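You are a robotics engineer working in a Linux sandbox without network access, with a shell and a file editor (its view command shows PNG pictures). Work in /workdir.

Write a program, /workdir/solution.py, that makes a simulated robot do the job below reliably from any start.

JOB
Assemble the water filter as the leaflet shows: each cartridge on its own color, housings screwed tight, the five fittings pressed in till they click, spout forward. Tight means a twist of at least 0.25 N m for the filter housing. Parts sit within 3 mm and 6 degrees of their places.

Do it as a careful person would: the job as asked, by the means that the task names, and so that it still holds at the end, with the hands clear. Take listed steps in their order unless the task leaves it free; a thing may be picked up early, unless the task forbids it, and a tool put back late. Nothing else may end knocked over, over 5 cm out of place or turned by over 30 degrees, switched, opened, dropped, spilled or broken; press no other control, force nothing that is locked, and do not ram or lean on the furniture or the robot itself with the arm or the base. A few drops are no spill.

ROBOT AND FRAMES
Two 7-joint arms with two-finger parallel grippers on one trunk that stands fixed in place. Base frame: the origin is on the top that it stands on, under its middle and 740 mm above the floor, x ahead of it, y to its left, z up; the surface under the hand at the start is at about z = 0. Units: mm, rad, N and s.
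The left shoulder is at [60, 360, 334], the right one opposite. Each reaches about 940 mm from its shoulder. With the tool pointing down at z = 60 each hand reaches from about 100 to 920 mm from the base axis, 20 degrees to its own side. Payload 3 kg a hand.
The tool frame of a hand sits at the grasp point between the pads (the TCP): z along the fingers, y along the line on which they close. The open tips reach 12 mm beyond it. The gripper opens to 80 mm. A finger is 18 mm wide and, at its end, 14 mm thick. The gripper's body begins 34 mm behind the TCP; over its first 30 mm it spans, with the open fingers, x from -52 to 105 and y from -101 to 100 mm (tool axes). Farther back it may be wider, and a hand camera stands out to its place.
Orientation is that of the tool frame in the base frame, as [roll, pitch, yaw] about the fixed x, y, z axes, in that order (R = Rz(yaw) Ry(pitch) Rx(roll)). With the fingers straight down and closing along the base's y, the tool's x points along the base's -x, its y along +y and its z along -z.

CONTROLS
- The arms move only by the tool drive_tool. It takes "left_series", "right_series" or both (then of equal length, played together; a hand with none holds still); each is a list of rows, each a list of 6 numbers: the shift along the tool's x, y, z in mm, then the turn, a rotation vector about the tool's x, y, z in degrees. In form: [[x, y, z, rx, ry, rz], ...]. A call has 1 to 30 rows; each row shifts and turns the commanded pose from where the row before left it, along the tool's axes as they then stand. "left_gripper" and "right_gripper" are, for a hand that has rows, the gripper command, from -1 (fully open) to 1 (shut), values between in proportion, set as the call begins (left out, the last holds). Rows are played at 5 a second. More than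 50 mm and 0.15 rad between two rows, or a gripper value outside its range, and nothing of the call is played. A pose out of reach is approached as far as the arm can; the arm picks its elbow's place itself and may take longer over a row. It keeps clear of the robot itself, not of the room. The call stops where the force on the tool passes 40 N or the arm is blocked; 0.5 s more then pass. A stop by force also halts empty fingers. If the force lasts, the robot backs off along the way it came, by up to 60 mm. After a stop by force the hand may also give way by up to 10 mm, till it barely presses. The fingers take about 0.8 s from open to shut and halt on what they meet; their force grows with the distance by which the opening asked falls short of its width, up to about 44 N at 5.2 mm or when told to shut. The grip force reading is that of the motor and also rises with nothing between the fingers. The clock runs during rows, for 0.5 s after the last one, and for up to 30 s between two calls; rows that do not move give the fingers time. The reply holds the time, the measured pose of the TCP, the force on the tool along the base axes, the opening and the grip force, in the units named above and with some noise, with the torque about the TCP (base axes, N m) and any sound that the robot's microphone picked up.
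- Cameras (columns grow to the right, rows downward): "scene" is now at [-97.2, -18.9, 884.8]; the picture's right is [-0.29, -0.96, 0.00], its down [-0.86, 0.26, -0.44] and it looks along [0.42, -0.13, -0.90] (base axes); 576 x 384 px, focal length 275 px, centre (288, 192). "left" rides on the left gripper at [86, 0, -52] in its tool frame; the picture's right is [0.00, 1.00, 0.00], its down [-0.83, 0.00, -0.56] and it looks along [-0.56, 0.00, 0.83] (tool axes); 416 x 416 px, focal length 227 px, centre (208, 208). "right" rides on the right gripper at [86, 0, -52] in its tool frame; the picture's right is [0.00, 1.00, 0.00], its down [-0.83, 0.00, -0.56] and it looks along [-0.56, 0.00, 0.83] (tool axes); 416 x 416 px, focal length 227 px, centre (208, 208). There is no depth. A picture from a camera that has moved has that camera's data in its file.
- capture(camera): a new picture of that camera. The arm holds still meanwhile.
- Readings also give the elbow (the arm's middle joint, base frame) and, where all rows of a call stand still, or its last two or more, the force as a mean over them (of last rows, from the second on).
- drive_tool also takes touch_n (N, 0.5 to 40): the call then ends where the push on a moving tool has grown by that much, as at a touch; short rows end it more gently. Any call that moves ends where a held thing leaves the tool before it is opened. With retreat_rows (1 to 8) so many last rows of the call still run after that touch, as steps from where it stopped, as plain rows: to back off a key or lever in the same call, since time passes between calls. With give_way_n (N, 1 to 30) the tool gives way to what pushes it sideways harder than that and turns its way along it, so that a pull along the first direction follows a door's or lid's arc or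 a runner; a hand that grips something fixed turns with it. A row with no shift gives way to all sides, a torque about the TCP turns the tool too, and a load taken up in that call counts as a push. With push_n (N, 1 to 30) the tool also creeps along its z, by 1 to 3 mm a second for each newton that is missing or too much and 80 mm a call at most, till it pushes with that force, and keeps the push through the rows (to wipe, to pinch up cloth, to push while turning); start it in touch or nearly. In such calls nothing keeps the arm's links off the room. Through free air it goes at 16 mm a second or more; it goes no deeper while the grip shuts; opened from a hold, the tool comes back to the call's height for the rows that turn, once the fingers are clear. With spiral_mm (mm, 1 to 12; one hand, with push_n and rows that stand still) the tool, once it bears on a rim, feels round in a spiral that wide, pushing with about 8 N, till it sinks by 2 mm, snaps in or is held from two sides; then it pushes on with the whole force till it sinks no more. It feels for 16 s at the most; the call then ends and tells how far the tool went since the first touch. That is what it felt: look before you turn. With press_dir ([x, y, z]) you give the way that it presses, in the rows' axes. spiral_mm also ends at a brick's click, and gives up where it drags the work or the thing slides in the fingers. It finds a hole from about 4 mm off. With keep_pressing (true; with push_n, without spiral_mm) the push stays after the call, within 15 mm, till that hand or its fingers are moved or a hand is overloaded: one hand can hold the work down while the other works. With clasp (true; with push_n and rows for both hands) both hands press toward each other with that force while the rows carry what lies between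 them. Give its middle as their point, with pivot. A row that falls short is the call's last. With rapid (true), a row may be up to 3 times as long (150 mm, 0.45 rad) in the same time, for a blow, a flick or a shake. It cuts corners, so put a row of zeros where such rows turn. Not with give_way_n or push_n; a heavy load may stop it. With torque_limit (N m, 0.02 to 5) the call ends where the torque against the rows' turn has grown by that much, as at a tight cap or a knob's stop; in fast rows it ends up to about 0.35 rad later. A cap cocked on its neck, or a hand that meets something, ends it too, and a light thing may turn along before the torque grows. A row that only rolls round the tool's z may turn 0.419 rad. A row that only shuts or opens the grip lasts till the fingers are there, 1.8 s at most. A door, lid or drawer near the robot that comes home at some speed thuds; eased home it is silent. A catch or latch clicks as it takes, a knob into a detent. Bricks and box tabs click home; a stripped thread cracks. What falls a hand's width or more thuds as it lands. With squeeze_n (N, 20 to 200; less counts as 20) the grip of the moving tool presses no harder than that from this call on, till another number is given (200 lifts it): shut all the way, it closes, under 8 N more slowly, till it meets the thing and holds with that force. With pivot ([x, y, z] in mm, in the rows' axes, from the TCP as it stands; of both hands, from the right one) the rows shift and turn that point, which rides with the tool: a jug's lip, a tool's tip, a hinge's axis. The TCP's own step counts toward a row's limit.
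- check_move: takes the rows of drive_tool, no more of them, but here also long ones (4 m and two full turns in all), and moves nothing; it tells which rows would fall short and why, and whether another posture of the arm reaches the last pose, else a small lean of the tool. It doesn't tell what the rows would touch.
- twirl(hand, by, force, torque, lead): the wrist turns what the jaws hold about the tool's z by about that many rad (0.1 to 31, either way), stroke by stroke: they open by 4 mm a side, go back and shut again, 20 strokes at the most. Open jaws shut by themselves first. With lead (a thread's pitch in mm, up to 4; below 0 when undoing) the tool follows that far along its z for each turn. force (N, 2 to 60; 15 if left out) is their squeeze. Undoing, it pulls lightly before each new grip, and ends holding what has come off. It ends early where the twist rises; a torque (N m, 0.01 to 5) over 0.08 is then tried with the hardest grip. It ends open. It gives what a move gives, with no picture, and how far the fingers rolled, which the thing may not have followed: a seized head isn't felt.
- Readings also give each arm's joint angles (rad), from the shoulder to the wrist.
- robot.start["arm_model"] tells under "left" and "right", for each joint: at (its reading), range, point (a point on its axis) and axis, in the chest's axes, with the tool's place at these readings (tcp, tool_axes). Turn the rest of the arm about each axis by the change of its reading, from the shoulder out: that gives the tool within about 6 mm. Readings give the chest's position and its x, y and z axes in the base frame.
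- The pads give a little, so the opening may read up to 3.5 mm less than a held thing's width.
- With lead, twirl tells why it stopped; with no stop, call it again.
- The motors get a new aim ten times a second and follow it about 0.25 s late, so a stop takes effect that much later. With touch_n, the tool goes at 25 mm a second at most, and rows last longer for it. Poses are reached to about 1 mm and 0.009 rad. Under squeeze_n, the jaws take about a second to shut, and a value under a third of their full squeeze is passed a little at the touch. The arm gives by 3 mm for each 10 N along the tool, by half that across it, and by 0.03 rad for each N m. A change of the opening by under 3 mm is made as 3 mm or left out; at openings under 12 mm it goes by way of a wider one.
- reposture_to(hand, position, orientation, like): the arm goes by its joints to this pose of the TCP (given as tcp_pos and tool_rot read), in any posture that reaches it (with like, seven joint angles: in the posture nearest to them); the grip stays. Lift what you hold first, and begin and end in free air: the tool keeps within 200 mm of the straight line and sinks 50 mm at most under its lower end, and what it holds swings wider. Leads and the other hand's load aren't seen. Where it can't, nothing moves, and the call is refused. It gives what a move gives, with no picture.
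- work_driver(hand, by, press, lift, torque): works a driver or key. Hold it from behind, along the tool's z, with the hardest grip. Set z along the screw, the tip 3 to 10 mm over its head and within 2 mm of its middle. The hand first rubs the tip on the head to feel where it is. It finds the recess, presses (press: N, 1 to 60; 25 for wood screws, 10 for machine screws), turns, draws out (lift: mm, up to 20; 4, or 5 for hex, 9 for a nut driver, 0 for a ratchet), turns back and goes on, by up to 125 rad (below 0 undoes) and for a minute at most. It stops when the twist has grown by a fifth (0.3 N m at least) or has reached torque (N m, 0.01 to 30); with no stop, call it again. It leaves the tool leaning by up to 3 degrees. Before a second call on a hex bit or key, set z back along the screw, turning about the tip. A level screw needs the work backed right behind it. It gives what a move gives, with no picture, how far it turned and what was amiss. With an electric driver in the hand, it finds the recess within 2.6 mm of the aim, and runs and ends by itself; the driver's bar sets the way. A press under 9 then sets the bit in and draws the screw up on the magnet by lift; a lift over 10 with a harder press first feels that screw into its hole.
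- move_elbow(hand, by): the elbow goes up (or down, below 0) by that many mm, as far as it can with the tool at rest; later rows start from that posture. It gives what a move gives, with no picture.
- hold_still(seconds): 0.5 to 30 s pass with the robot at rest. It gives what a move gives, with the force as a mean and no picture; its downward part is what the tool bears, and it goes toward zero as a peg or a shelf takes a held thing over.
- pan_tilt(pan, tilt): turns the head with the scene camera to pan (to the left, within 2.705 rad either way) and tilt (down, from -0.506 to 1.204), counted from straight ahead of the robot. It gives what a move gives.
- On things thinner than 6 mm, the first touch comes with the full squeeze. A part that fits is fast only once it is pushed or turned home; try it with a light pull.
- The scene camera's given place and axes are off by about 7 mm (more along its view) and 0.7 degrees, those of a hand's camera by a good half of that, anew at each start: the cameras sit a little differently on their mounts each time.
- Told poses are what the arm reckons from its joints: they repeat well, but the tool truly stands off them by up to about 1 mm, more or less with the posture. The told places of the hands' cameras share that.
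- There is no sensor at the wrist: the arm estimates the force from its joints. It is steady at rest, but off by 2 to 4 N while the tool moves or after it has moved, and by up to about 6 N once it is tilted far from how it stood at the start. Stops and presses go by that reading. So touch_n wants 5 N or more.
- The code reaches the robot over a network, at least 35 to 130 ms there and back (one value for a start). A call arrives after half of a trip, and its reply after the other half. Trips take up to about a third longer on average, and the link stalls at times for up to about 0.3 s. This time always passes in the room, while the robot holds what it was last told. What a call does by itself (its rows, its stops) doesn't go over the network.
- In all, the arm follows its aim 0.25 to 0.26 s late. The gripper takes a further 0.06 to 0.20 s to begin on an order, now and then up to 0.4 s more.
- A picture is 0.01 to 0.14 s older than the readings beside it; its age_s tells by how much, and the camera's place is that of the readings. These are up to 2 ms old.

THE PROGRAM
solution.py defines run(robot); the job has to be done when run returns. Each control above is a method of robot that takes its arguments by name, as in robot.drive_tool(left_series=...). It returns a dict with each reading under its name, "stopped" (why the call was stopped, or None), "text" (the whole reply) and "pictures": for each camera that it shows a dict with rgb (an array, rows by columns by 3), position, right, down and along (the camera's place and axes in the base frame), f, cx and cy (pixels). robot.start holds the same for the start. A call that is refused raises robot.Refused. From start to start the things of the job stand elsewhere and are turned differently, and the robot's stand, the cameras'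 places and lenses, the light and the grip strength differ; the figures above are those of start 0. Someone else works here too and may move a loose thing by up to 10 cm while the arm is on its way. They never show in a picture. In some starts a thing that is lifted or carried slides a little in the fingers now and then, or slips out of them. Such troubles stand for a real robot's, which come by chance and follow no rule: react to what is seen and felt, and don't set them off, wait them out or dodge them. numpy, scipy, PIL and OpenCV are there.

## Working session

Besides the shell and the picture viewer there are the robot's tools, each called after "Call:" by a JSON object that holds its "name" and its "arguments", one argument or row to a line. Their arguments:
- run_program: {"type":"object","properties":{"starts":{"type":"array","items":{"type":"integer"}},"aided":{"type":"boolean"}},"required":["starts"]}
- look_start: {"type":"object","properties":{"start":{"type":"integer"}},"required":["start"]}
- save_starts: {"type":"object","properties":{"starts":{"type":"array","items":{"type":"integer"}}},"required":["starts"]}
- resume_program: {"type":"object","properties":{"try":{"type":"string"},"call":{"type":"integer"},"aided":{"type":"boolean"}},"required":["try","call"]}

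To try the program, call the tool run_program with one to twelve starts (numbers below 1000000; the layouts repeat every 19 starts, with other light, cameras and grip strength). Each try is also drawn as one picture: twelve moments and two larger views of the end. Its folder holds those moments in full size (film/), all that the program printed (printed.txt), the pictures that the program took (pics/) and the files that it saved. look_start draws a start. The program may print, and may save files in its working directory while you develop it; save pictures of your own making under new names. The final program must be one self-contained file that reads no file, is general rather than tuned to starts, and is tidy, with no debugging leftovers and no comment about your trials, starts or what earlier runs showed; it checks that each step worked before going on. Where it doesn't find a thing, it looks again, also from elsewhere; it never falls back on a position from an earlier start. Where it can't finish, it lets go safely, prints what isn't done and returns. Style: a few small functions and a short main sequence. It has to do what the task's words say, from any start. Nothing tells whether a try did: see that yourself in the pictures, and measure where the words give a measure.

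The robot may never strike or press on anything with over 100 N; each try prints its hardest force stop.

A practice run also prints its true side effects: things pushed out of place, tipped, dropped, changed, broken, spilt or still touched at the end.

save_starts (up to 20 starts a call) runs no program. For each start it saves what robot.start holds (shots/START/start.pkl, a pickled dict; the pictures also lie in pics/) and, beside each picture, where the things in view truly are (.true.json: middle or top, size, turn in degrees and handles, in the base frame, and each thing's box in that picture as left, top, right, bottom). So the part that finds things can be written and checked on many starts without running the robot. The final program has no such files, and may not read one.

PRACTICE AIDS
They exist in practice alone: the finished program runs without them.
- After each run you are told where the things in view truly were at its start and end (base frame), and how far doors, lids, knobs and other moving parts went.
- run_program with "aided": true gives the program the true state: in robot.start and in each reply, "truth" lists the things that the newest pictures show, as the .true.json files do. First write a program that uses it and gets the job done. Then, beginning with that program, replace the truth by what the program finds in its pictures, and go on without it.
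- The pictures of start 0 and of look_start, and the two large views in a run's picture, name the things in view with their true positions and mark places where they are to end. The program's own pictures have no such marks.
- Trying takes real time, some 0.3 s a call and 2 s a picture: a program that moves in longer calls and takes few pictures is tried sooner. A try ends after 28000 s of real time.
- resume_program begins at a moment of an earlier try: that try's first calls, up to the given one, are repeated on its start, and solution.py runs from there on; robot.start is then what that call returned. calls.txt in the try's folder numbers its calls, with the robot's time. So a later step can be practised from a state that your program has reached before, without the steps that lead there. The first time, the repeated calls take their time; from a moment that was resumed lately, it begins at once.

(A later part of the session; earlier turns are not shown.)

Call:
{"name": "run_program", "arguments": {
  "starts": [69,70,71,72,73,74,75,76,77,78,79,80],
  "aided": true
}}

```text
start 69: the program ran to its end; ended at 2447 s after 1283 calls; force stops 0; side effects: none; picture: runs/031_start69/film.png
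truly, at the start (base frame, mm): sediment cartridge middle [363.0, 475.0, 49.0], turned -8.0 degrees; carbon cartridge middle [427.0, 270.0, 18.0], turned 178.0 degrees; mineral cartridge middle [456.0, 438.0, 49.0], turned 141.0 degrees; filter housing middle [397.0, -83.0, 39.0], turned -79.0 degrees; filter housing middle [394.0, -160.0, 38.0], turned -109.0 degrees; filter housing middle [470.0, -245.0, 38.0], turned -154.0 degrees; inlet elbow middle [177.0, -51.0, 14.0], turned 169.0 degrees; pressure gauge middle [205.0, -138.0, 28.0], turned -70.0 degrees; flush stopper middle [185.0, -285.0, 13.0], turned -129.0 degrees; tap knob middle [371.0, -257.0, 26.0], turned 129.0 degrees; filter spout middle [297.0, -243.0, 74.0], turned -88.0 degrees; water filter leaflet middle [645.0, 150.0, 133.0], turned -90.0 degrees; gray rib board middle [313.0, 474.0, 9.0], turned -92.0 degrees; red t-shirt middle [852.0, -188.0, 22.0], its own corners (two of the hem, then the upper outer ends) [[801.0, -195.0, 5.0], [820.0, -186.0, 2.0], [890.0, -245.0, 1.0], [768.0, -110.0, 1.0]], the middle of its top edge [900.0, -144.0, 2.0], 23% lying open; folded blue t-shirt middle [884.0, 175.0, 31.0], turned 91.0 degrees; gray peg board middle [355.0, -156.0, 13.0], turned -88.0 degrees
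truly, at the end (base frame, mm): seal ring middle [334.0, 65.0, 41.0], turned 70.0 degrees; sediment cartridge middle [333.0, 236.0, 78.0], turned -76.0 degrees; seal ring middle [334.0, 150.0, 42.0], turned -64.0 degrees; carbon cartridge middle [334.0, 150.0, 78.0], turned -143.0 degrees; seal ring middle [334.0, 236.0, 42.0], turned 170.0 degrees; mineral cartridge middle [334.0, 64.0, 78.0], turned 49.0 degrees; filter housing middle [334.0, 150.0, 96.0], turned -18.0 degrees; filter housing middle [334.0, 64.0, 96.0], turned -39.0 degrees; filter housing middle [333.0, 236.0, 97.0], turned -28.0 degrees; inlet elbow middle [259.0, 266.0, 62.0], turned -91.0 degrees; pressure gauge middle [260.0, 202.0, 59.0], turned 117.0 degrees; flush stopper middle [260.0, 146.0, 57.0], turned 109.0 degrees; tap knob middle [260.0, 94.0, 57.0], turned -178.0 degrees; filter spout middle [236.0, 43.0, 102.0], turned -94.0 degrees
END t2447 real 4049 cpu 430 setbacks 4 The water filter is assembled.

start 70: the program ran to its end; ended at 2270 s after 1117 calls; force stops 0; side effects: none; picture: runs/031_start70/film.png
truly, at the start (base frame, mm): seal ring middle [252.0, 433.0, 21.0], turned -87.0 degrees; sediment cartridge middle [439.0, 464.0, 49.0], turned 144.0 degrees; seal ring middle [256.0, 343.0, 21.0], turned -87.0 degrees; carbon cartridge middle [333.0, 259.0, 49.0], turned 142.0 degrees; seal ring middle [260.0, 253.0, 21.0], turned -87.0 degrees; mineral cartridge middle [464.0, 369.0, 49.0], turned -173.0 degrees; filter housing middle [453.0, 0.0, 29.0], turned -44.0 degrees; filter housing middle [479.0, -214.0, 39.0], turned 155.0 degrees; filter housing middle [493.0, -346.0, 39.0], turned 124.0 degrees; inlet elbow middle [205.0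, -302.0, 19.0], turned -91.0 degrees; pressure gauge middle [232.0, -402.0, 18.0], turned -153.0 degrees; flush stopper middle [150.0, -247.0, 9.0], turned 157.0 degrees; tap knob middle [366.0, -248.0, 26.0], turned -150.0 degrees; filter spout middle [294.0, -340.0, 74.0], turned -90.0 degrees; gray rib board middle [361.0, 348.0, 9.0], turned -87.0 degrees; water filter leaflet middle [645.0, 50.0, 133.0], turned -90.0 degrees
truly, at the end (base frame, mm): seal ring middle [331.0, -40.0, 41.0], turned -92.0 degrees; sediment cartridge middle [337.0, 131.0, 78.0], turned 67.0 degrees; seal ring middle [334.0, 44.0, 41.0], turned 161.0 degrees; carbon cartridge middle [334.0, 45.0, 78.0], turned -174.0 degrees; seal ring middle [337.0, 130.0, 42.0], turned 147.0 degrees; mineral cartridge middle [332.0, -41.0, 78.0], turned 117.0 degrees; filter housing middle [332.0, -41.0, 96.0], turned 161.0 degrees; filter housing middle [337.0, 131.0, 97.0], turned -47.0 degrees; filter housing middle [335.0, 45.0, 96.0], turned 91.0 degrees; inlet elbow middle [264.0, 163.0, 62.0], turned -92.0 degrees; pressure gauge middle [262.0, 99.0, 59.0], turned -42.0 degrees; flush stopper middle [260.0, 43.0, 57.0], turned -163.0 degrees; tap knob middle [259.0, -9.0, 57.0], turned 53.0 degrees; filter spout middle [233.0, -59.0, 102.0], turned -92.0 degrees
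END t2270 real 3902 cpu 421 setbacks 5 The water filter is assembled.

start 71: the program ran to its end; ended at 2302 s after 1129 calls; force stops 0; side effects: child pile was pushed out of place; picture: runs/031_start71/film.png
truly, at the start (base frame, mm): seal ring middle [256.0, 456.0, 21.0], turned -95.0 degrees; sediment cartridge middle [488.0, 276.0, 49.0], turned 7.0 degrees; seal ring middle [248.0, 367.0, 21.0], turned -95.0 degrees; carbon cartridge middle [495.0, 127.0, 39.0], turned -38.0 degrees; seal ring middle [240.0, 277.0, 21.0], turned -95.0 degrees; mineral cartridge middle [340.0, 489.0, 49.0], turned 110.0 degrees; filter housing middle [433.0, 0.0, 29.0], turned 173.0 degrees; filter housing middle [435.0, -192.0, 39.0], turned -4.0 degrees; filter housing middle [404.0, -310.0, 39.0], turned 15.0 degrees; inlet elbow middle [186.0, -160.0, 19.0], turned 118.0 degrees; pressure gauge middle [166.0, -241.0, 18.0], turned 117.0 degrees; flush stopper middle [252.0, -430.0, 9.0], turned -10.0 degrees; tap knob middle [580.0, -324.0, 16.0], turned -161.0 degrees; filter spout middle [294.0, -330.0, 74.0], turned -88.0 degrees; water filter leaflet middle [645.0, 50.0, 133.0], turned -90.0 degrees; gray peg board middle [351.0, -242.0, 13.0], turned -88.0 degrees
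truly, at the end (base frame, mm): seal ring middle [336.0, -35.0, 41.0], turned -60.0 degrees; sediment cartridge middle [335.0, 138.0, 78.0], turned -9.0 degrees; seal ring middle [336.0, 50.0, 41.0], turned 96.0 degrees; carbon cartridge middle [336.0, 51.0, 78.0], turned -77.0 degrees; seal ring middle [335.0, 137.0, 41.0], turned 83.0 degrees; mineral cartridge middle [336.0, -35.0, 78.0], turned 54.0 degrees; filter housing middle [335.0, 137.0, 96.0], turned -37.0 degrees; filter housing middle [336.0, -35.0, 96.0], turned 172.0 degrees; filter housing middle [336.0, 51.0, 96.0], turned -81.0 degrees; inlet elbow middle [262.0, 167.0, 62.0], turned -91.0 degrees; pressure gauge middle [262.0, 103.0, 59.0], turned -17.0 degrees; flush stopper middle [262.0, 47.0, 57.0], turned 40.0 degrees; tap knob middle [262.0, -5.0, 57.0], turned -1.0 degrees; filter spout middle [238.0, -57.0, 102.0], turned -90.0 degrees
END t2302 real 4023 cpu 468 setbacks 1 The water filter is assembled.

start 72: the program ran to its end; ended at 2719 s after 1397 calls; force stops 0; side effects: none; picture: runs/031_start72/film.png
truly, at the start (base frame, mm): seal ring middle [217.0, 305.0, 21.0], turned -92.0 degrees; sediment cartridge middle [309.0, 349.0, 49.0], turned -36.0 degrees; seal ring middle [214.0, 215.0, 21.0], turned -92.0 degrees; carbon cartridge middle [503.0, -185.0, 39.0], turned -62.0 degrees; seal ring middle [212.0, 125.0, 21.0], turned -92.0 degrees; mineral cartridge middle [446.0, 155.0, 49.0], turned -82.0 degrees; filter housing middle [492.0, -251.0, 35.0], turned 146.0 degrees; filter housing middle [397.0, -414.0, 39.0], turned 136.0 degrees; filter housing middle [473.0, -512.0, 39.0], turned 142.0 degrees; inlet elbow middle [287.0,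 -566.0, 12.0], turned -130.0 degrees; pressure gauge middle [293.0, -371.0, 28.0], turned -120.0 degrees; tap knob middle [309.0, -276.0, 26.0], turned 134.0 degrees; filter spout middle [294.0, -490.0, 74.0], turned -90.0 degrees; water filter leaflet middle [645.0, -100.0, 133.0], turned -90.0 degrees; gray peg board middle [355.0, -405.0, 13.0], turned -90.0 degrees; filter base middle [305.0, -100.0, 32.0], turned -90.0 degrees
truly, at the end (base frame, mm): seal ring middle [335.0, -188.0, 41.0], turned 96.0 degrees; sediment cartridge middle [335.0, -15.0, 78.0], turned -96.0 degrees; seal ring middle [334.0, -101.0, 41.0], turned 144.0 degrees; carbon cartridge middle [335.0, -102.0, 78.0], turned 176.0 degrees; seal ring middle [334.0, -15.0, 41.0], turned 173.0 degrees; mineral cartridge middle [335.0, -188.0, 78.0], turned 30.0 degrees; filter housing middle [334.0, -188.0, 96.0], turned 105.0 degrees; filter housing middle [335.0, -16.0, 96.0], turned -160.0 degrees; filter housing middle [334.0, -102.0, 96.0], turned -53.0 degrees; inlet elbow middle [261.0, 15.0, 62.0], turned -91.0 degrees; pressure gauge middle [261.0, -49.0, 59.0], turned 12.0 degrees; flush stopper middle [260.0, -105.0, 57.0], turned -158.0 degrees; tap knob middle [924.0, -191.0, 15.0], turned 20.0 degrees; filter spout middle [207.0, -469.0, 77.0], turned -110.0 degrees
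END t2719 real 4226 cpu 510 setbacks 10 Not done: tap knob, filter spout

start 73: the program ran to its end; ended at 2010 s after 1007 calls; force stops 0; side effects: none; picture: runs/031_start73/film.png
truly, at the start (base frame, mm): seal ring middle [237.0, 229.0, 21.0], turned -88.0 degrees; sediment cartridge middle [302.0, 327.0, 18.0], turned 7.0 degrees; seal ring middle [240.0, 139.0, 21.0], turned -88.0 degrees; carbon cartridge middle [421.0, -142.0, 39.0], turned 130.0 degrees; seal ring middle [243.0, 49.0, 21.0], turned -88.0 degrees; mineral cartridge middle [423.0, 273.0, 49.0], turned 99.0 degrees; filter housing middle [451.0, -325.0, 38.0], turned -112.0 degrees; filter housing middle [453.0, -402.0, 38.0], turned 131.0 degrees; filter housing middle [523.0, -536.0, 37.0], turned -108.0 degrees; pressure gauge middle [276.0, -448.0, 28.0], turned -94.0 degrees; tap knob middle [361.0, -446.0, 26.0], turned 27.0 degrees; filter spout middle [294.0, -540.0, 74.0], turned -90.0 degrees; water filter leaflet middle [639.0, -94.0, 133.0], turned -90.0 degrees; gray peg board middle [355.0, -455.0, 13.0], turned -90.0 degrees; folded blue t-shirt middle [884.0, -125.0, 31.0], turned 91.0 degrees; folded blue t-shirt middle [885.0, -116.0, 10.0], turned 89.0 degrees
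truly, at the end (base frame, mm): seal ring middle [333.0, -63.0, 41.0], turned 45.0 degrees; sediment cartridge middle [332.0, -64.0, 78.0], turned 101.0 degrees; seal ring middle [333.0, -235.0, 41.0], turned -156.0 degrees; carbon cartridge middle [333.0, -150.0, 78.0], turned 30.0 degrees; seal ring middle [334.0, -149.0, 41.0], turned 85.0 degrees; mineral cartridge middle [333.0, -236.0, 78.0], turned 116.0 degrees; filter housing middle [333.0, -63.0, 96.0], turned 163.0 degrees; filter housing middle [333.0, -235.0, 96.0], turned 160.0 degrees; filter housing middle [333.0, -149.0, 96.0], turned 28.0 degrees; inlet elbow middle [258.0, -34.0, 62.0], turned -90.0 degrees; pressure gauge middle [259.0, -98.0, 59.0], turned -50.0 degrees; flush stopper middle [259.0, -154.0, 57.0], turned 171.0 degrees; tap knob middle [259.0, -206.0, 57.0], turned 21.0 degrees; filter spout middle [236.0, -259.0, 102.0], turned -86.0 degrees
END t2010 real 3483 cpu 335 setbacks 0 The water filter is assembled.

start 74: the program ran to its end; ended at 3000 s after 1581 calls; force stops 0; side effects: wf elbow on the floor; picture: runs/031_start74/film.png
truly, at the start (base frame, mm): seal ring middle [256.0, 236.0, 21.0], turned -91.0 degrees; sediment cartridge middle [457.0, 148.0, 49.0], turned -2.0 degrees; seal ring middle [254.0, 146.0, 21.0], turned -91.0 degrees; carbon cartridge middle [394.0, 49.0, 49.0], turned -111.0 degrees; seal ring middle [252.0, 56.0, 21.0], turned -91.0 degrees; mineral cartridge middle [321.0, 275.0, 49.0], turned 90.0 degrees; filter housing middle [473.0, -136.0, 29.0], turned 68.0 degrees; filter housing middle [418.0, -461.0, 39.0], turned 154.0 degrees; filter housing middle [434.0, -599.0, 37.0], turned -122.0 degrees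; flush stopper middle [295.0, -402.0, 19.0], turned -30.0 degrees; tap knob middle [372.0, -660.0, 16.0], turned 110.0 degrees; filter spout middle [294.0, -540.0, 74.0], turned -90.0 degrees; water filter leaflet middle [645.0, -150.0, 133.0], turned -90.0 degrees; gray peg board middle [355.0, -455.0, 13.0], turned -90.0 degrees; filter base middle [305.0, -150.0, 32.0], turned -90.0 degrees; gray rib board middle [359.0, 143.0, 9.0], turned -91.0 degrees
truly, at the end (base frame, mm): seal ring middle [335.0, -149.0, 41.0], turned 6.0 degrees; sediment cartridge middle [334.0, -64.0, 78.0], turned -27.0 degrees; carbon cartridge middle [335.0, -149.0, 78.0], turned -134.0 degrees; seal ring middle [335.0, -64.0, 41.0], turned 144.0 degrees; mineral cartridge middle [335.0, -236.0, 78.0], turned 4.0 degrees; filter housing middle [335.0, -235.0, 96.0], turned -125.0 degrees; filter housing middle [334.0, -63.0, 96.0], turned 93.0 degrees; filter housing middle [334.0, -149.0, 96.0], turned 30.0 degrees; pressure gauge middle [260.0, -98.0, 59.0], turned -100.0 degrees; flush stopper middle [260.0, -154.0, 57.0], turned -168.0 degrees; tap knob middle [261.0, -206.0, 57.0], turned 174.0 degrees; filter spout middle [294.0, -540.0, 74.0], turned -90.0 degrees
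END t3000 real 4488 cpu 617 setbacks 16 Not done: inlet elbow, filter spout

start 75: the program ran to its end; ended at 1806 s after 892 calls; force stops 0; side effects: none; picture: runs/031_start75/film.png
truly, at the start (base frame, mm): seal ring middle [251.0, 502.0, 21.0], turned -95.0 degrees; sediment cartridge middle [399.0, 402.0, 49.0], turned 22.0 degrees; seal ring middle [243.0, 412.0, 21.0], turned -95.0 degrees; carbon cartridge middle [418.0, 178.0, 39.0], turned -35.0 degrees; seal ring middle [235.0, 322.0, 21.0], turned -95.0 degrees; mineral cartridge middle [425.0, 488.0, 49.0], turned -101.0 degrees; filter housing middle [445.0, -44.0, 29.0], turned -122.0 degrees; filter housing middle [372.0, -181.0, 39.0], turned 1.0 degrees; filter housing middle [467.0, -242.0, 39.0], turned 36.0 degrees; inlet elbow middle [270.0, -133.0, 19.0], turned -129.0 degrees; pressure gauge middle [147.0, -166.0, 18.0], turned 35.0 degrees; flush stopper middle [288.0, -438.0, 9.0], turned 106.0 degrees; tap knob middle [343.0, -254.0, 26.0], turned -43.0 degrees; filter spout middle [294.0, -340.0, 74.0], turned -90.0 degrees; gray peg board middle [355.0, -255.0, 13.0], turned -90.0 degrees; water filter leaflet middle [645.0, 50.0, 133.0], turned -90.0 degrees
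truly, at the end (base frame, mm): seal ring middle [334.0, -38.0, 41.0], turned 160.0 degrees; sediment cartridge middle [337.0, 134.0, 78.0], turned -19.0 degrees; seal ring middle [336.0, 133.0, 41.0], turned 177.0 degrees; carbon cartridge middle [335.0, 48.0, 78.0], turned -140.0 degrees; seal ring middle [335.0, 49.0, 41.0], turned -30.0 degrees; mineral cartridge middle [334.0, -38.0, 78.0], turned -152.0 degrees; filter housing middle [335.0, 48.0, 96.0], turned 95.0 degrees; filter housing middle [336.0, 134.0, 96.0], turned -85.0 degrees; filter housing middle [334.0, -38.0, 96.0], turned -64.0 degrees; inlet elbow middle [263.0, 165.0, 62.0], turned -91.0 degrees; pressure gauge middle [262.0, 101.0, 59.0], turned -85.0 degrees; flush stopper middle [261.0, 45.0, 57.0], turned -6.0 degrees; tap knob middle [261.0, -7.0, 57.0], turned 144.0 degrees; filter spout middle [237.0, -57.0, 102.0], turned -94.0 degrees
END t1806 real 3152 cpu 287 setbacks 0 The water filter is assembled.

start 76: the program ran to its end; ended at 1030 s after 540 calls; force stops 0; side effects: none; picture: runs/031_start76/film.png
truly, at the start (base frame, mm): seal ring middle [198.0, 260.0, 21.0], turned -98.0 degrees; sediment cartridge middle [260.0, 186.0, 49.0], turned 95.0 degrees; seal ring middle [186.0, 171.0, 21.0], turned -98.0 degrees; carbon cartridge middle [367.0, -55.0, 39.0], turned -110.0 degrees; seal ring middle [174.0, 82.0, 21.0], turned -98.0 degrees; mineral cartridge middle [316.0, 132.0, 49.0], turned 79.0 degrees; filter housing middle [434.0, -270.0, 29.0], turned 34.0 degrees; filter housing middle [395.0, -455.0, 63.0], turned -90.0 degrees; filter housing middle [429.0, -558.0, 39.0], turned -146.0 degrees; inlet elbow middle [227.0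, -452.0, 19.0], turned -91.0 degrees; tap knob middle [311.0, -420.0, 25.0], turned -89.0 degrees; filter spout middle [244.0, -540.0, 74.0], turned -90.0 degrees; water filter leaflet middle [595.0, -150.0, 133.0], turned -90.0 degrees; gray peg board middle [305.0, -455.0, 13.0], turned -90.0 degrees; filter base middle [255.0, -150.0, 32.0], turned -90.0 degrees; gray rib board middle [290.0, 157.0, 9.0], turned -98.0 degrees
truly, at the end (base frame, mm): seal ring middle [198.0, 260.0, 21.0], turned -98.0 degrees; sediment cartridge middle [260.0, 186.0, 49.0], turned 95.0 degrees; seal ring middle [286.0, -235.0, 42.0], turned 38.0 degrees; carbon cartridge middle [367.0, -55.0, 39.0], turned -110.0 degrees; seal ring middle [285.0, -149.0, 42.0], turned 53.0 degrees; mineral cartridge middle [316.0, 132.0, 49.0], turned 79.0 degrees; filter housing middle [434.0, -270.0, 29.0], turned 34.0 degrees; filter housing middle [395.0, -455.0, 63.0], turned -90.0 degrees; filter housing middle [429.0, -558.0, 39.0], turned -146.0 degrees; inlet elbow middle [227.0, -452.0, 19.0], turned -91.0 degrees; tap knob middle [311.0, -420.0, 25.0], turned -89.0 degrees; filter spout middle [244.0, -540.0, 74.0], turned -90.0 degrees
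END t1030 real 1710 cpu 311 setbacks 7 Not done: seal ring, sediment cartridge, carbon cartridge, mineral cartridge, filter housing, filter housing, filter housing, inlet elbow, pressure gauge, flush stopper, tap knob, filter spout

start 77: the program ran to its end; ended at 2319 s after 1210 calls; force stops 0; side effects: none; picture: runs/031_start77/film.png
truly, at the start (base frame, mm): sediment cartridge middle [475.0, 475.0, 49.0], turned 33.0 degrees; carbon cartridge middle [490.0, 173.0, 39.0], turned 129.0 degrees; seal ring middle [251.0, 405.0, 21.0], turned -86.0 degrees; mineral cartridge middle [344.0, 480.0, 49.0], turned 50.0 degrees; filter housing middle [415.0, 35.0, 29.0], turned 164.0 degrees; filter housing middle [518.0, -129.0, 37.0], turned -88.0 degrees; filter housing middle [442.0, -314.0, 33.0], turned -80.0 degrees; inlet elbow middle [221.0, -291.0, 19.0], turned 166.0 degrees; pressure gauge middle [177.0, -41.0, 18.0], turned -128.0 degrees; flush stopper middle [334.0, -324.0, 9.0], turned -133.0 degrees; tap knob middle [404.0, -94.0, 26.0], turned 40.0 degrees; filter spout middle [294.0, -240.0, 74.0], turned -90.0 degrees; water filter leaflet middle [639.0, 161.0, 133.0], turned -89.0 degrees; gray peg board middle [355.0, -155.0, 13.0], turned -90.0 degrees; gray rib board middle [349.0, 502.0, 9.0], turned -86.0 degrees; red t-shirt middle [852.0, -188.0, 22.0], its own corners (two of the hem, then the upper outer ends) [[801.0, -194.0, 5.0], [820.0, -186.0, 2.0], [890.0, -245.0, 1.0], [768.0, -109.0, 1.0]], the middle of its top edge [900.0, -143.0, 2.0], 23% lying open
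truly, at the end (base frame, mm): seal ring middle [332.0, 142.0, 42.0], turned -105.0 degrees; sediment cartridge middle [335.0, 227.0, 78.0], turned -30.0 degrees; seal ring middle [327.0, 56.0, 41.0], turned -147.0 degrees; carbon cartridge middle [331.0, 142.0, 78.0], turned 27.0 degrees; seal ring middle [336.0, 227.0, 41.0], turned -9.0 degrees; mineral cartridge middle [327.0, 56.0, 78.0], turned 135.0 degrees; filter housing middle [331.0, 142.0, 96.0], turned 146.0 degrees; filter housing middle [335.0, 228.0, 96.0], turned 10.0 degrees; filter housing middle [327.0, 56.0, 96.0], turned -150.0 degrees; inlet elbow middle [263.0, 261.0, 62.0], turned -93.0 degrees; pressure gauge middle [260.0, 197.0, 59.0], turned 65.0 degrees; flush stopper middle [257.0, 141.0, 57.0], turned 68.0 degrees; tap knob middle [255.0, 90.0, 57.0], turned -159.0 degrees; filter spout middle [228.0, 40.0, 102.0], turned -95.0 degrees
END t2319 real 3907 cpu 400 setbacks 5 The water filter is assembled.

start 78: the program ran to its end; ended at 1836 s after 882 calls; force stops 0; side effects: none; picture: runs/031_start78/film.png
truly, at the start (base frame, mm): sediment cartridge middle [350.0, 454.0, 49.0], turned -162.0 degrees; carbon cartridge middle [435.0, 241.0, 39.0], turned 82.0 degrees; seal ring middle [234.0, 396.0, 21.0], turned -82.0 degrees; mineral cartridge middle [306.0, 541.0, 49.0], turned 50.0 degrees; filter housing middle [494.0, -60.0, 38.0], turned -19.0 degrees; filter housing middle [408.0, -95.0, 39.0], turned -178.0 degrees; filter housing middle [462.0, -219.0, 39.0], turned -135.0 degrees; inlet elbow middle [149.0, -72.0, 9.0], turned 148.0 degrees; pressure gauge middle [155.0, -180.0, 18.0], turned -1.0 degrees; flush stopper middle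 [206.0, -81.0, 20.0], turned 127.0 degrees; tap knob middle [319.0, -293.0, 26.0], turned 42.0 degrees; filter spout middle [300.0, -250.0, 74.0], turned -90.0 degrees; water filter leaflet middle [645.0, 150.0, 133.0], turned -90.0 degrees; gray rib board middle [326.0, 499.0, 9.0], turned -82.0 degrees; red t-shirt middle [852.0, -188.0, 22.0], its own corners (two of the hem, then the upper outer ends) [[801.0, -194.0, 5.0], [820.0, -186.0, 2.0], [890.0, -245.0, 1.0], [768.0, -109.0, 1.0]], the middle of its top edge [900.0, -143.0, 2.0], 23% lying open; gray peg board middle [360.0, -165.0, 13.0], turned -90.0 degrees
truly, at the end (base frame, mm): seal ring middle [331.0, 62.0, 41.0], turned 71.0 degrees; sediment cartridge middle [333.0, 235.0, 78.0], turned -124.0 degrees; seal ring middle [333.0, 149.0, 41.0], turned 161.0 degrees; carbon cartridge middle [333.0, 149.0, 78.0], turned 138.0 degrees; seal ring middle [333.0, 235.0, 41.0], turned -90.0 degrees; mineral cartridge middle [331.0, 62.0, 78.0], turned 167.0 degrees; filter housing middle [332.0, 148.0, 96.0], turned -139.0 degrees; filter housing middle [334.0, 234.0, 96.0], turned -51.0 degrees; filter housing middle [331.0, 62.0, 96.0], turned -99.0 degrees; inlet elbow middle [261.0, 266.0, 62.0], turned -92.0 degrees; pressure gauge middle [259.0, 202.0, 59.0], turned 135.0 degrees; flush stopper middle [258.0, 146.0, 57.0], turned 131.0 degrees; tap knob middle [258.0, 94.0, 57.0], turned 23.0 degrees; filter spout middle [233.0, 43.0, 102.0], turned -92.0 degrees
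END t1836 real 3354 cpu 331 setbacks 0 The water filter is assembled.

start 79: the program ran to its end; ended at 2065 s after 1026 calls; force stops 0; side effects: none; picture: runs/031_start79/film.png
truly, at the start (base frame, mm): sediment cartridge middle [451.0, 472.0, 49.0], turned -171.0 degrees; carbon cartridge middle [488.0, 269.0, 39.0], turned 43.0 degrees; mineral cartridge middle [369.0, 479.0, 49.0], turned 178.0 degrees; filter housing middle [489.0, -50.0, 38.0], turned -80.0 degrees; filter housing middle [534.0, -160.0, 35.0], turned 38.0 degrees; filter housing middle [417.0, -149.0, 39.0], turned 9.0 degrees; inlet elbow middle [181.0, -72.0, 14.0], turned 171.0 degrees; pressure gauge middle [172.0, -17.0, 18.0], turned -58.0 degrees; flush stopper middle [132.0, -227.0, 10.0], turned 120.0 degrees; tap knob middle [466.0, -130.0, 25.0], turned -91.0 degrees; filter spout middle [294.0, -240.0, 74.0], turned -90.0 degrees; water filter leaflet middle [645.0, 150.0, 133.0], turned -90.0 degrees; gray rib board middle [338.0, 486.0, 9.0], turned -94.0 degrees; gray peg board middle [355.0, -155.0, 13.0], turned -90.0 degrees; filter base middle [305.0, 150.0, 32.0], turned -90.0 degrees; red t-shirt middle [852.0, -188.0, 22.0], its own corners (two of the hem, then the upper outer ends) [[801.0, -195.0, 5.0], [820.0, -186.0, 2.0], [890.0, -245.0, 1.0], [768.0, -110.0, 1.0]], the middle of its top edge [900.0, -144.0, 2.0], 23% lying open
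truly, at the end (base frame, mm): seal ring middle [335.0, 148.0, 42.0], turned 167.0 degrees; sediment cartridge middle [335.0, 235.0, 78.0], turned 82.0 degrees; seal ring middle [335.0, 64.0, 42.0], turned -175.0 degrees; carbon cartridge middle [335.0, 150.0, 78.0], turned 130.0 degrees; seal ring middle [335.0, 235.0, 41.0], turned -93.0 degrees; mineral cartridge middle [335.0, 63.0, 78.0], turned -145.0 degrees; filter housing middle [335.0, 235.0, 96.0], turned 68.0 degrees; filter housing middle [335.0, 63.0, 97.0], turned 93.0 degrees; filter housing middle [335.0, 149.0, 97.0], turned -154.0 degrees; inlet elbow middle [262.0, 266.0, 62.0], turned -91.0 degrees; pressure gauge middle [261.0, 202.0, 59.0], turned 139.0 degrees; flush stopper middle [261.0, 146.0, 57.0], turned 176.0 degrees; tap knob middle [261.0, 94.0, 57.0], turned -32.0 degrees; filter spout middle [237.0, 40.0, 102.0], turned -87.0 degrees
END t2065 real 3459 cpu 366 setbacks 3 The water filter is assembled.

start 80: the program ran to its end; ended at 1466 s after 755 calls; force stops 0; side effects: none; picture: runs/031_start80/film.png
truly, at the start (base frame, mm): seal ring middle [248.0, 437.0, 21.0], turned -91.0 degrees; sediment cartridge middle [490.0, 319.0, 49.0], turned 23.0 degrees; seal ring middle [247.0, 347.0, 21.0], turned -91.0 degrees; carbon cartridge middle [427.0, 152.0, 39.0], turned -134.0 degrees; seal ring middle [246.0, 257.0, 21.0], turned -91.0 degrees; mineral cartridge middle [367.0, 546.0, 18.0], turned -2.0 degrees; filter housing middle [444.0, -3.0, 29.0], turned -9.0 degrees; filter housing middle [415.0, -233.0, 39.0], turned 0.0 degrees; filter housing middle [483.0, -389.0, 38.0], turned -54.0 degrees; inlet elbow middle [152.0, -212.0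, 9.0], turned -4.0 degrees; pressure gauge middle [158.0, -167.0, 18.0], turned -127.0 degrees; tap knob middle [371.0, -310.0, 26.0], turned 133.0 degrees; filter spout middle [294.0, -340.0, 74.0], turned -90.0 degrees; water filter leaflet middle [638.0, 44.0, 133.0], turned -90.0 degrees; gray rib board middle [352.0, 346.0, 9.0], turned -91.0 degrees; red t-shirt middle [852.0, -288.0, 22.0], its own corners (two of the hem, then the upper outer ends) [[801.0, -295.0, 5.0], [820.0, -286.0, 2.0], [890.0, -345.0, 1.0], [768.0, -210.0, 1.0]], the middle of its top edge [900.0, -244.0, 2.0], 23% lying open
truly, at the end (base frame, mm): seal ring middle [334.0, 135.0, 41.0], turned -112.0 degrees; sediment cartridge middle [335.0, 136.0, 78.0], turned 177.0 degrees; seal ring middle [335.0, -36.0, 42.0], turned -17.0 degrees; carbon cartridge middle [335.0, 50.0, 78.0], turned -31.0 degrees; mineral cartridge middle [334.0, -36.0, 78.0], turned -1.0 degrees; filter housing middle [335.0, 50.0, 96.0], turned -122.0 degrees; filter housing middle [335.0, 136.0, 96.0], turned -130.0 degrees; filter housing middle [441.0, -138.0, 39.0], turned -133.0 degrees; inlet elbow middle [152.0, -212.0, 9.0], turned -4.0 degrees; pressure gauge middle [158.0, -167.0, 18.0], turned -127.0 degrees; tap knob middle [371.0, -310.0, 26.0], turned 133.0 degrees; filter spout middle [294.0, -340.0, 74.0], turned -90.0 degrees
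END t1466 real 2449 cpu 292 setbacks 8 Not done: filter housing, inlet elbow, pressure gauge, flush stopper, tap knob, filter spout
```

```bash
cd /workdir && for s in 69 70 71 72 74 76 77 79 80; do echo "== $s"; grep -n 'SETBACK' runs/031_start$s/out.txt | cut -c1-140; done
```

```text
== 69
126:  #546 SETBACK it slipped out of the fingers
148:  #637 SETBACK the hand met something on its way down
159:  #678 SETBACK the tap knob is not where it was
209:  #923 SETBACK the hand met something on its way down
== 70
132:  #554 SETBACK the peg board is not where it was
157:  #678 SETBACK the hand met something on its way down
195:  #868 SETBACK the hand met something on its way down
205:  #913 SETBACK the hand met something on its way down
215:  #972 SETBACK it slipped out of the fingers
== 71
138:  #563 SETBACK it slipped out of the fingers
== 72
112:  #440 SETBACK the filter housing is not where it was
144:  #567 SETBACK it slipped out of the fingers
193:  #820 SETBACK the peg board is not where it was
218:  #951 SETBACK it sits askew in the fingers
240:  #1053 SETBACK the fingers did not close on it
264:  #1171 SETBACK the hand met something on its way down
276:  #1267 SETBACK it was not found
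285:  #1315 SETBACK the tap knob is not where it was
294:  #1358 SETBACK the fingers did not close on it
301:  #1393 SETBACK a step of the leaflet could not be finished
== 74
68:  #253 SETBACK it slipped out of the fingers
146:  #557 SETBACK it slipped out of the fingers
158:  #619 SETBACK it was not found
204:  #891 SETBACK it slipped out of the fingers
214:  #953 SETBACK it was not found
223:  #1011 SETBACK it was not found
233:  #1067 SETBACK it was not found
254:  #1210 SETBACK it was not found
264:  #1274 SETBACK it was not found
271:  #1321 SETBACK it was not found
281:  #1379 SETBACK it was not found
288:  #1424 SETBACK it was not found
298:  #1484 SETBACK it was not found
303:  #1519 SETBACK it was not found
313:  #1576 SETBACK it was not found
315:  #1576 SETBACK a step of the leaflet could not be finished
== 76
24:  #95 SETBACK it was not found
63:  #247 SETBACK it was not found
84:  #315 SETBACK it was not found
105:  #382 SETBACK it was not found
126:  #451 SETBACK it was not found
147:  #519 SETBACK it was not found
163:  #537 SETBACK a step of the leaflet could not be finished
== 77
84:  #333 SETBACK it slipped out of the fingers
154:  #600 SETBACK it did not go in
180:  #696 SETBACK the hand met something on its way down
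224:  #920 SETBACK the hand met something on its way down
249:  #1036 SETBACK it did not go in
== 79
80:  #317 SETBACK it slipped out of the fingers
133:  #531 SETBACK it slipped out of the fingers
158:  #637 SETBACK it slipped out of the fingers
== 80
50:  #176 SETBACK it slipped out of the fingers
143:  #559 SETBACK it slipped out of the fingers
157:  #600 SETBACK the fingers did not close on it
170:  #632 SETBACK the filter housing is not where it was
183:  #664 SETBACK the filter housing is not where it was
196:  #696 SETBACK the filter housing is not where it was
209:  #733 SETBACK the fingers did not close on it
219:  #752 SETBACK a step of the leaflet could not be finished
```

```bash
cd /workdir && cut -c1-200 runs/031_start76/out.txt | sed -n 1,90p
```

```text
 #19 survey filter base 0.51 [ 257. -148.   32.] lean 0 
 #48 survey leaflet 0.43 [ 595. -149.  132.] lean 0 
 #48 survey rib board 0.52 [290. 157.   9.] lean 0 
 #48 survey peg board 0.37 [ 305. -455.   13.] lean 0 
 #48 survey filter housing 0.63 [ 431. -559.   37.] lean 88 
 #48 survey filter housing 0.53 [ 395. -454.   62.] lean 0 
 #48 survey filter housing 0.64 [ 434. -269.   28.] lean 90 
 #48 survey sediment cartridge 0.48 [260. 187.  49.] lean 0 
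 #48 survey carbon cartridge 0.50 [367. -55.  39.] lean 0 
 #48 survey mineral cartridge 0.70 [316. 133.  49.] lean 0 
 #48 survey seal ring 0.39 [ 727. -437.    3.] lean 0 
 #48 survey seal ring 0.86 [174.  82.  20.] lean 0 
 #48 survey seal ring 0.82 [186. 171.  20.] lean 0 
 #48 survey pressure gauge 0.64 [ 149. -612.   14.] lean 55 
 #48 survey inlet elbow 0.67 [ 227. -452.   19.] lean 90 
 #48 survey tap knob 0.52 [ 312. -420.   25.] lean 90 
 #48 survey flush stopper 0.81 [ 135. -499.   15.] lean 109 
 #48 survey filter spout 0.47 [ 246. -540.   76.] lean 1 
 #58 see seal ring 0.13 at [ 730. -435.    3.] lean 0 err [ 555.5 -517.   -18.5] tilt 0 
 #63 see seal ring 0.31 at [ 718. -440.   21.] lean 40 err [ 544.3 -521.8    0.3] tilt 0 (170, 170)
 #68 see seal ring 0.17 at [ 727. -432.   14.] lean 24 err [ 552.6 -513.8   -7. ] tilt 0 
 #86 survey seal ring 0.43 [ 684. -431.   25.] lean 53 
 #95 see seal ring 0.16 at [ 711. -434.    6.] lean 4 err [ 537.3 -516.5  -15.4] tilt 0 
  #95 SETBACK it was not found
seal ring: it was not found
 #113 survey filter base 0.59 [ 255. -150.   32.] lean 0 
 #113 survey peg board 0.38 [ 305. -455.   13.] lean 0 
 #113 survey filter housing 0.62 [ 430. -558.   38.] lean 90 
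 #113 survey filter housing 0.52 [ 395. -454.   62.] lean 0 
 #113 survey filter housing 0.66 [ 434. -269.   28.] lean 90 
 #113 survey sediment cartridge 0.51 [260. 186.  49.] lean 0 
 #113 survey carbon cartridge 0.54 [367. -55.  39.] lean 0 
 #113 survey mineral cartridge 0.70 [316. 132.  49.] lean 0 
 #113 survey seal ring 0.38 [ 725. -438.    3.] lean 0 
 #113 survey seal ring 0.87 [174.  82.  20.] lean 0 
 #113 survey seal ring 0.84 [186. 171.  20.] lean 0 
 #113 survey pressure gauge 0.64 [ 148. -613.   14.] lean 55 
 #113 survey inlet elbow 0.69 [ 226. -452.   19.] lean 90 
 #113 survey tap knob 0.55 [ 312. -420.   25.] lean 90 
 #113 survey flush stopper 0.82 [ 134. -499.   15.] lean 108 
 #113 survey filter spout 0.46 [ 245. -540.   75.] lean 1 
 #122 see seal ring 0.77 at [174.  83.  20.] lean 0 err [ 0.3  0.9 -0.5] tilt 0 
#122 t243 MOVE seal ring: left tilt 0 w5/7 cost 0.0,1.5,2.6 rise 56,56 -> filter base [ 285. -150.   57.] lean 0
 #132 refit seal ring 0.81>0.90 by [-0.5 -0.5  0. ] 0.0deg; at [174.  82.  20.] lean 0 err [-0.3  0.4 -0.5] tilt 0
  #135 t273 drive l [167.2 108.5  30.3] F [ 1. -1.  1.] op 12.2 stopped in row 8: touch
 #145 refit filter base 0.57>0.63 by [-0.4  0.1  0. ] 0.1deg; at [ 255. -150.   32.] lean 0 hd 0 err [-0.2  0.4 -0.5] tilt 0 yaw 0
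  #148 lowered 0.4 [ 0.2 -0.1]
 #155 refit filter base 0.50>0.50 by [-0.1  0.   0. ] 0.1deg; at [ 255. -150.   32.] lean 0 hd 0 err [ 0.1  0.4 -0.5] tilt 0 yaw 0
 #155 see seal ring 0.60 at [ 285. -149.   41.] lean 0 err [-0.2  0.1 -0.6] tilt 0 
 #165 see seal ring 0.83 at [185. 172.  20.] lean 0 err [-0.6  0.9 -0.5] tilt 0 
#165 t321 MOVE seal ring: left tilt 0 w5/7 cost 0.0,1.5,2.6 rise 56,56 -> filter base [ 285. -236.   57.] lean 0
 #175 refit seal ring 0.84>0.93 by [-0.3 -0.6  0. ] 0.0deg; at [185. 171.  20.] lean 0 err [-0.9  0.2 -0.5] tilt 0
  #178 t351 drive l [185.9 144.4  30.2] F [-2. -0.  2.] op 11.9 stopped in row 9: touch
 #188 refit filter base 0.49>0.49 by [-0.  -0.2  0. ] 0.1deg; at [ 255. -150.   32.] lean 0 hd 0 err [ 0.2  0.1 -0.5] tilt 0 yaw 0
  #191 lowered 0.0 [ 0.  -0.2]
 #198 refit filter base 0.63>0.63 by [-0.1 -0.   0. ] 0.2deg; at [ 255. -150.   32.] lean 0 hd 0 err [ 0.1  0.3 -0.5] tilt 0 yaw 0
 #198 see seal ring 0.65 at [ 286. -235.   41.] lean 0 err [ 0.1 -0.1 -0.9] tilt 0 
 #208 see seal ring 0.14 at [ 730. -430.   16.] lean 27 err [ 444.4 -195.   -26.5] tilt 0 
 #213 see seal ring 0.31 at [ 721. -437.   11.] lean 14 err [ 435.1 -202.   -31.1] tilt 0 (170, 170)
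 #219 see seal ring 0.16 at [ 719. -438.   15.] lean 27 err [ 432.9 -203.4  -26.7] tilt 0 
 #237 survey seal ring 0.40 [ 727. -437.    3.] lean 0 
 #247 see seal ring 0.16 at [ 726. -429.   13.] lean 22 err [ 439.9 -194.3  -28.6] tilt 0 
  #247 SETBACK it was not found
seal ring: it was not found
 #265 survey filter base 0.60 [ 255. -150.   32.] lean 0 
 #265 survey peg board 0.39 [ 305. -455.   13.] lean 0 
 #265 survey filter housing 0.62 [ 429. -558.   38.] lean 90 
 #265 survey filter housing 0.53 [ 395. -454.   62.] lean 0 
 #265 survey filter housing 0.64 [ 434. -269.   28.] lean 90 
 #265 survey sediment cartridge 0.46 [259. 186.  49.] lean 0 
 #265 survey carbon cartridge 0.53 [367. -55.  39.] lean 0 
 #265 survey mineral cartridge 0.72 [316. 132.  49.] lean 0 
 #265 survey seal ring 0.39 [ 725. -438.    3.] lean 0 
 #265 survey pressure gauge 0.65 [ 148. -612.   14.] lean 55 
 #265 survey inlet elbow 0.70 [ 227. -452.   19.] lean 90 
 #265 survey tap knob 0.54 [ 312. -420.   25.] lean 90 
 #265 survey flush stopper 0.80 [ 133. -499.   14.] lean 105 
 #265 survey filter spout 0.47 [ 246. -540.   76.] lean 1 
 #275 see seal ring 0.13 at [ 729. -436.    3.] lean 0 err [ 443.3 -200.6  -39.5] tilt 0 
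 #280 see seal ring 0.31 at [ 719. -438.    3.] lean 0 err [ 433.3 -203.2  -39.5] tilt 0 (170, 170)
 #287 see seal ring 0.15 at [ 718. -439.   16.] lean 28 err [ 432.4 -204.4  -26.1] tilt 0 
 #305 survey seal ring 0.40 [ 726. -438.    3.] lean 0 
 #315 see seal ring 0.16 at [ 727. -429.   15.] lean 26 err [ 441.5 -194.4  -27.1] tilt 0 
  #315 SETBACK it was not found
seal ring: it was not found
 #334 survey filter base 0.53 [ 255. -150.   32.] lean 0 
 #334 survey peg board 0.38 [ 305. -455.   13.] lean 0 
 #334 survey filter housing 0.64 [ 430. -559.   37.] lean 88 
 #334 survey filter housing 0.54 [ 395. -454.   62.] lean 0 
 #334 survey filter housing 0.64 [ 434. -269.   28.] lean 90 
```

```bash
cd /workdir && cut -c1-220 runs/031_start80/out.txt | sed -n 118,219p | grep -v survey
```

```text
 #448 see filter housing 0.72 at [334. 136.  95.] lean 0 err [-1.4  0.3 -1.4] tilt 0 
 #452 see filter housing 0.54 at [441.  -3.  28.] lean 90 err [-2.5  0.3 -0.5] tilt 90 
#452 t867 MOVE filter housing: left tilt -75 w35/10 cost 1.7,0.0,1.5 rise 56,44 -> None [580. 450.   0.] lean 0
 #461 refit filter housing 0.34>0.53 by [ 1.7 -0.6  0. ] 0.0deg; at [443.  -3.  28.] lean 90 err [-0.8 -0.3 -0.5] tilt 90
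  #479 t914 drive l [579.6 450.2 103.1] F [ 5. -2.  2.] op 35.0 stopped in row 7: touch
  #479 lowered 9.2 [-0.3  0.2]
 #487 see filter housing 0.51 at [573. 444.  52.] lean 0 err [-0.7  0.2 -0.5] tilt 0 
#487 t924 MOVE filter housing: left tilt 0 w35/10 cost 0.0,0.0,0.3 rise 44,104 -> filter base [334.  50.  50.] lean 0
 #490 refit filter housing 0.52>0.53 by [-0.2  0.2  0. ] 0.0deg; at [573. 444.  52.] lean 0 err [-0.9  0.3 -0.5] tilt 0
 #501 refit filter base 0.44>0.53 by [ 1.6 -0.9  0. ] 0.0deg; at [305.  49.  32.] lean 0 hd -0 err [ 0.2 -0.8 -0.5] tilt 0 yaw 0
  #504 t953 drive l [335.4  49.7 153.1] F [ 3.  0. -2.] op 35.0 stopped in row 9: touch
  #504 lowered 2.7 [0.5 0.4]
  #505 t956 drive10 l [335.3  49.8 153.1] F [ 3. -3.  0.] op 34.8 the left went: [-0.1, 0.1, 0.0] stopped in row 8: sank/held
  #506 t1016 twirl l [334.4  49.8 147.6] F [ 4. -0. -1.] op 53.8 fingers rolled: 12.427 strokes: 6 stopped: the twist at the wrist rose to the torque asked for
 #512 refit filter base 0.43>0.43 by [ 1.3 -0.7  0. ] 0.1deg; at [305.  49.  32.] lean 0 hd -0 err [-0.  -0.5 -0.5] tilt 0 yaw 0
 #512 see filter housing 0.80 at [335.  50.  95.] lean 0 err [ 0.1  0.1 -0.7] tilt 0 
 #524 see filter housing 0.48 at [ 481. -390.   38.] lean 90 err [-1.6 -0.6  0.5] tilt 89 
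#524 t1045 MOVE filter housing: right tilt -45 w56/10 cost 0.4,0.0,1.5 rise 44,44 -> None [ 580. -360.    0.] lean 0
 #529 refit filter housing 0.26>0.35 by [0.5 1.  0. ] 0.0deg; at [ 482. -389.   38.] lean 90 err [-1.1  0.4  0.5] tilt 89
  #543 t1076 drive r [ 580.4 -359.3   77.6] F [ 1. -1. -0.] op 55.9 stopped in row 9: touch
  #543 lowered 6.7 [0.3 0.3]
 #549 see filter housing 0.48 at [ 580. -359.   53.] lean 0 err [-1.4  0.  -0.5] tilt 0 
#549 t1083 MOVE filter housing: right tilt 0 w35/10 cost 0.0,0.0,0.1 rise 44,104 -> filter base [333. -36.  50.] lean 0
 #552 refit filter housing 0.48>0.55 by [-0.5 -0.5  0. ] 0.0deg; at [ 579. -359.   53.] lean 0 err [-1.9 -0.5 -0.5] tilt 0
  #559 t1103 repos r [ 503.7 -208.4  230.8] F [ 1. -2.  1.] op 0.0 heard: thud stopped: the held thing left the tool
  #559 SETBACK it slipped out of the fingers
filter housing: it slipped out of the fingers
 #582 see filter housing 0.25 at [ 508. -200.   38.] lean 90 err [ 67.2 -62.   -0.5] tilt 90 
 #587 see filter housing 0.25 at [ 508. -200.   38.] lean 90 err [ 66.8 -62.1  -0.5] tilt 90 
#587 t1151 MOVE filter housing: right tilt -25 w35/10 cost 1.2,0.0,0.7 rise 56,44 -> None [ 580. -360.    0.] lean 0
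 #596 refit filter housing 0.23>0.27 by [ 0.8 -1.2  0. ] 0.0deg; at [ 509. -201.   38.] lean 90 err [ 67.6 -63.3  -0.5] tilt 90
  #600 SETBACK the fingers did not close on it
filter housing: the fingers did not close on it
 #625 see filter housing 0.25 at [ 508. -200.   38.] lean 90 err [ 66.9 -62.   -0.6] tilt 90 
#625 t1220 MOVE filter housing: right tilt -45 w35/10 cost 1.4,0.0,1.5 rise 128,44 -> None [ 580. -360.    0.] lean 0
 #632 refit filter housing 0.16>0.16 by [-0.9  0.3  0. ] 0.0deg; at [ 507. -200.   38.] lean 90 err [ 66.  -61.8  -0.6] tilt 90
  #632 SETBACK the filter housing is not where it was
filter housing: the filter housing is not where it was
 #656 see filter housing 0.26 at [ 508. -200.   38.] lean 90 err [ 66.7 -62.1  -0.5] tilt 90 
#656 t1278 MOVE filter housing: right tilt -55 w35/10 cost 1.5,0.0,1.5 rise 68,44 -> None [ 580. -360.    0.] lean 0
 #664 refit filter housing 0.17>0.17 by [-0.4  0.5  0. ] 0.0deg; at [ 507. -200.   38.] lean 90 err [ 66.3 -61.6  -0.5] tilt 90
  #664 SETBACK the filter housing is not where it was
filter housing: the filter housing is not where it was
 #688 see filter housing 0.25 at [ 508. -200.   38.] lean 90 err [ 66.9 -61.9  -0.6] tilt 90 
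#688 t1337 MOVE filter housing: right tilt 55 w35/10 cost 1.5,1.2,0.3 rise 68,140 -> None [110.  30.   0.] lean 0
 #696 refit filter housing 0.13>0.18 by [ 6.9 -7.   0. ] 0.0deg; at [ 515. -207.   38.] lean 90 err [ 73.8 -69.   -0.6] tilt 90
  #696 SETBACK the filter housing is not where it was
filter housing: the filter housing is not where it was
 #721 see filter housing 0.26 at [ 508. -200.   38.] lean 90 err [ 66.8 -62.1  -0.5] tilt 90 
#721 t1403 MOVE filter housing: right tilt -25 w35/10 cost 1.2,3.0,0.7 rise 56,44 -> None [ 580. -360.    0.] lean 0
 #729 refit filter housing 0.23>0.25 by [ 1.4 -0.9  0. ] 0.0deg; at [ 509. -201.   38.] lean 90 err [ 68.2 -63.1  -0.5] tilt 90
  #733 SETBACK the fingers did not close on it
filter housing: the fingers did not close on it
  #752 SETBACK a step of the leaflet could not be finished
```

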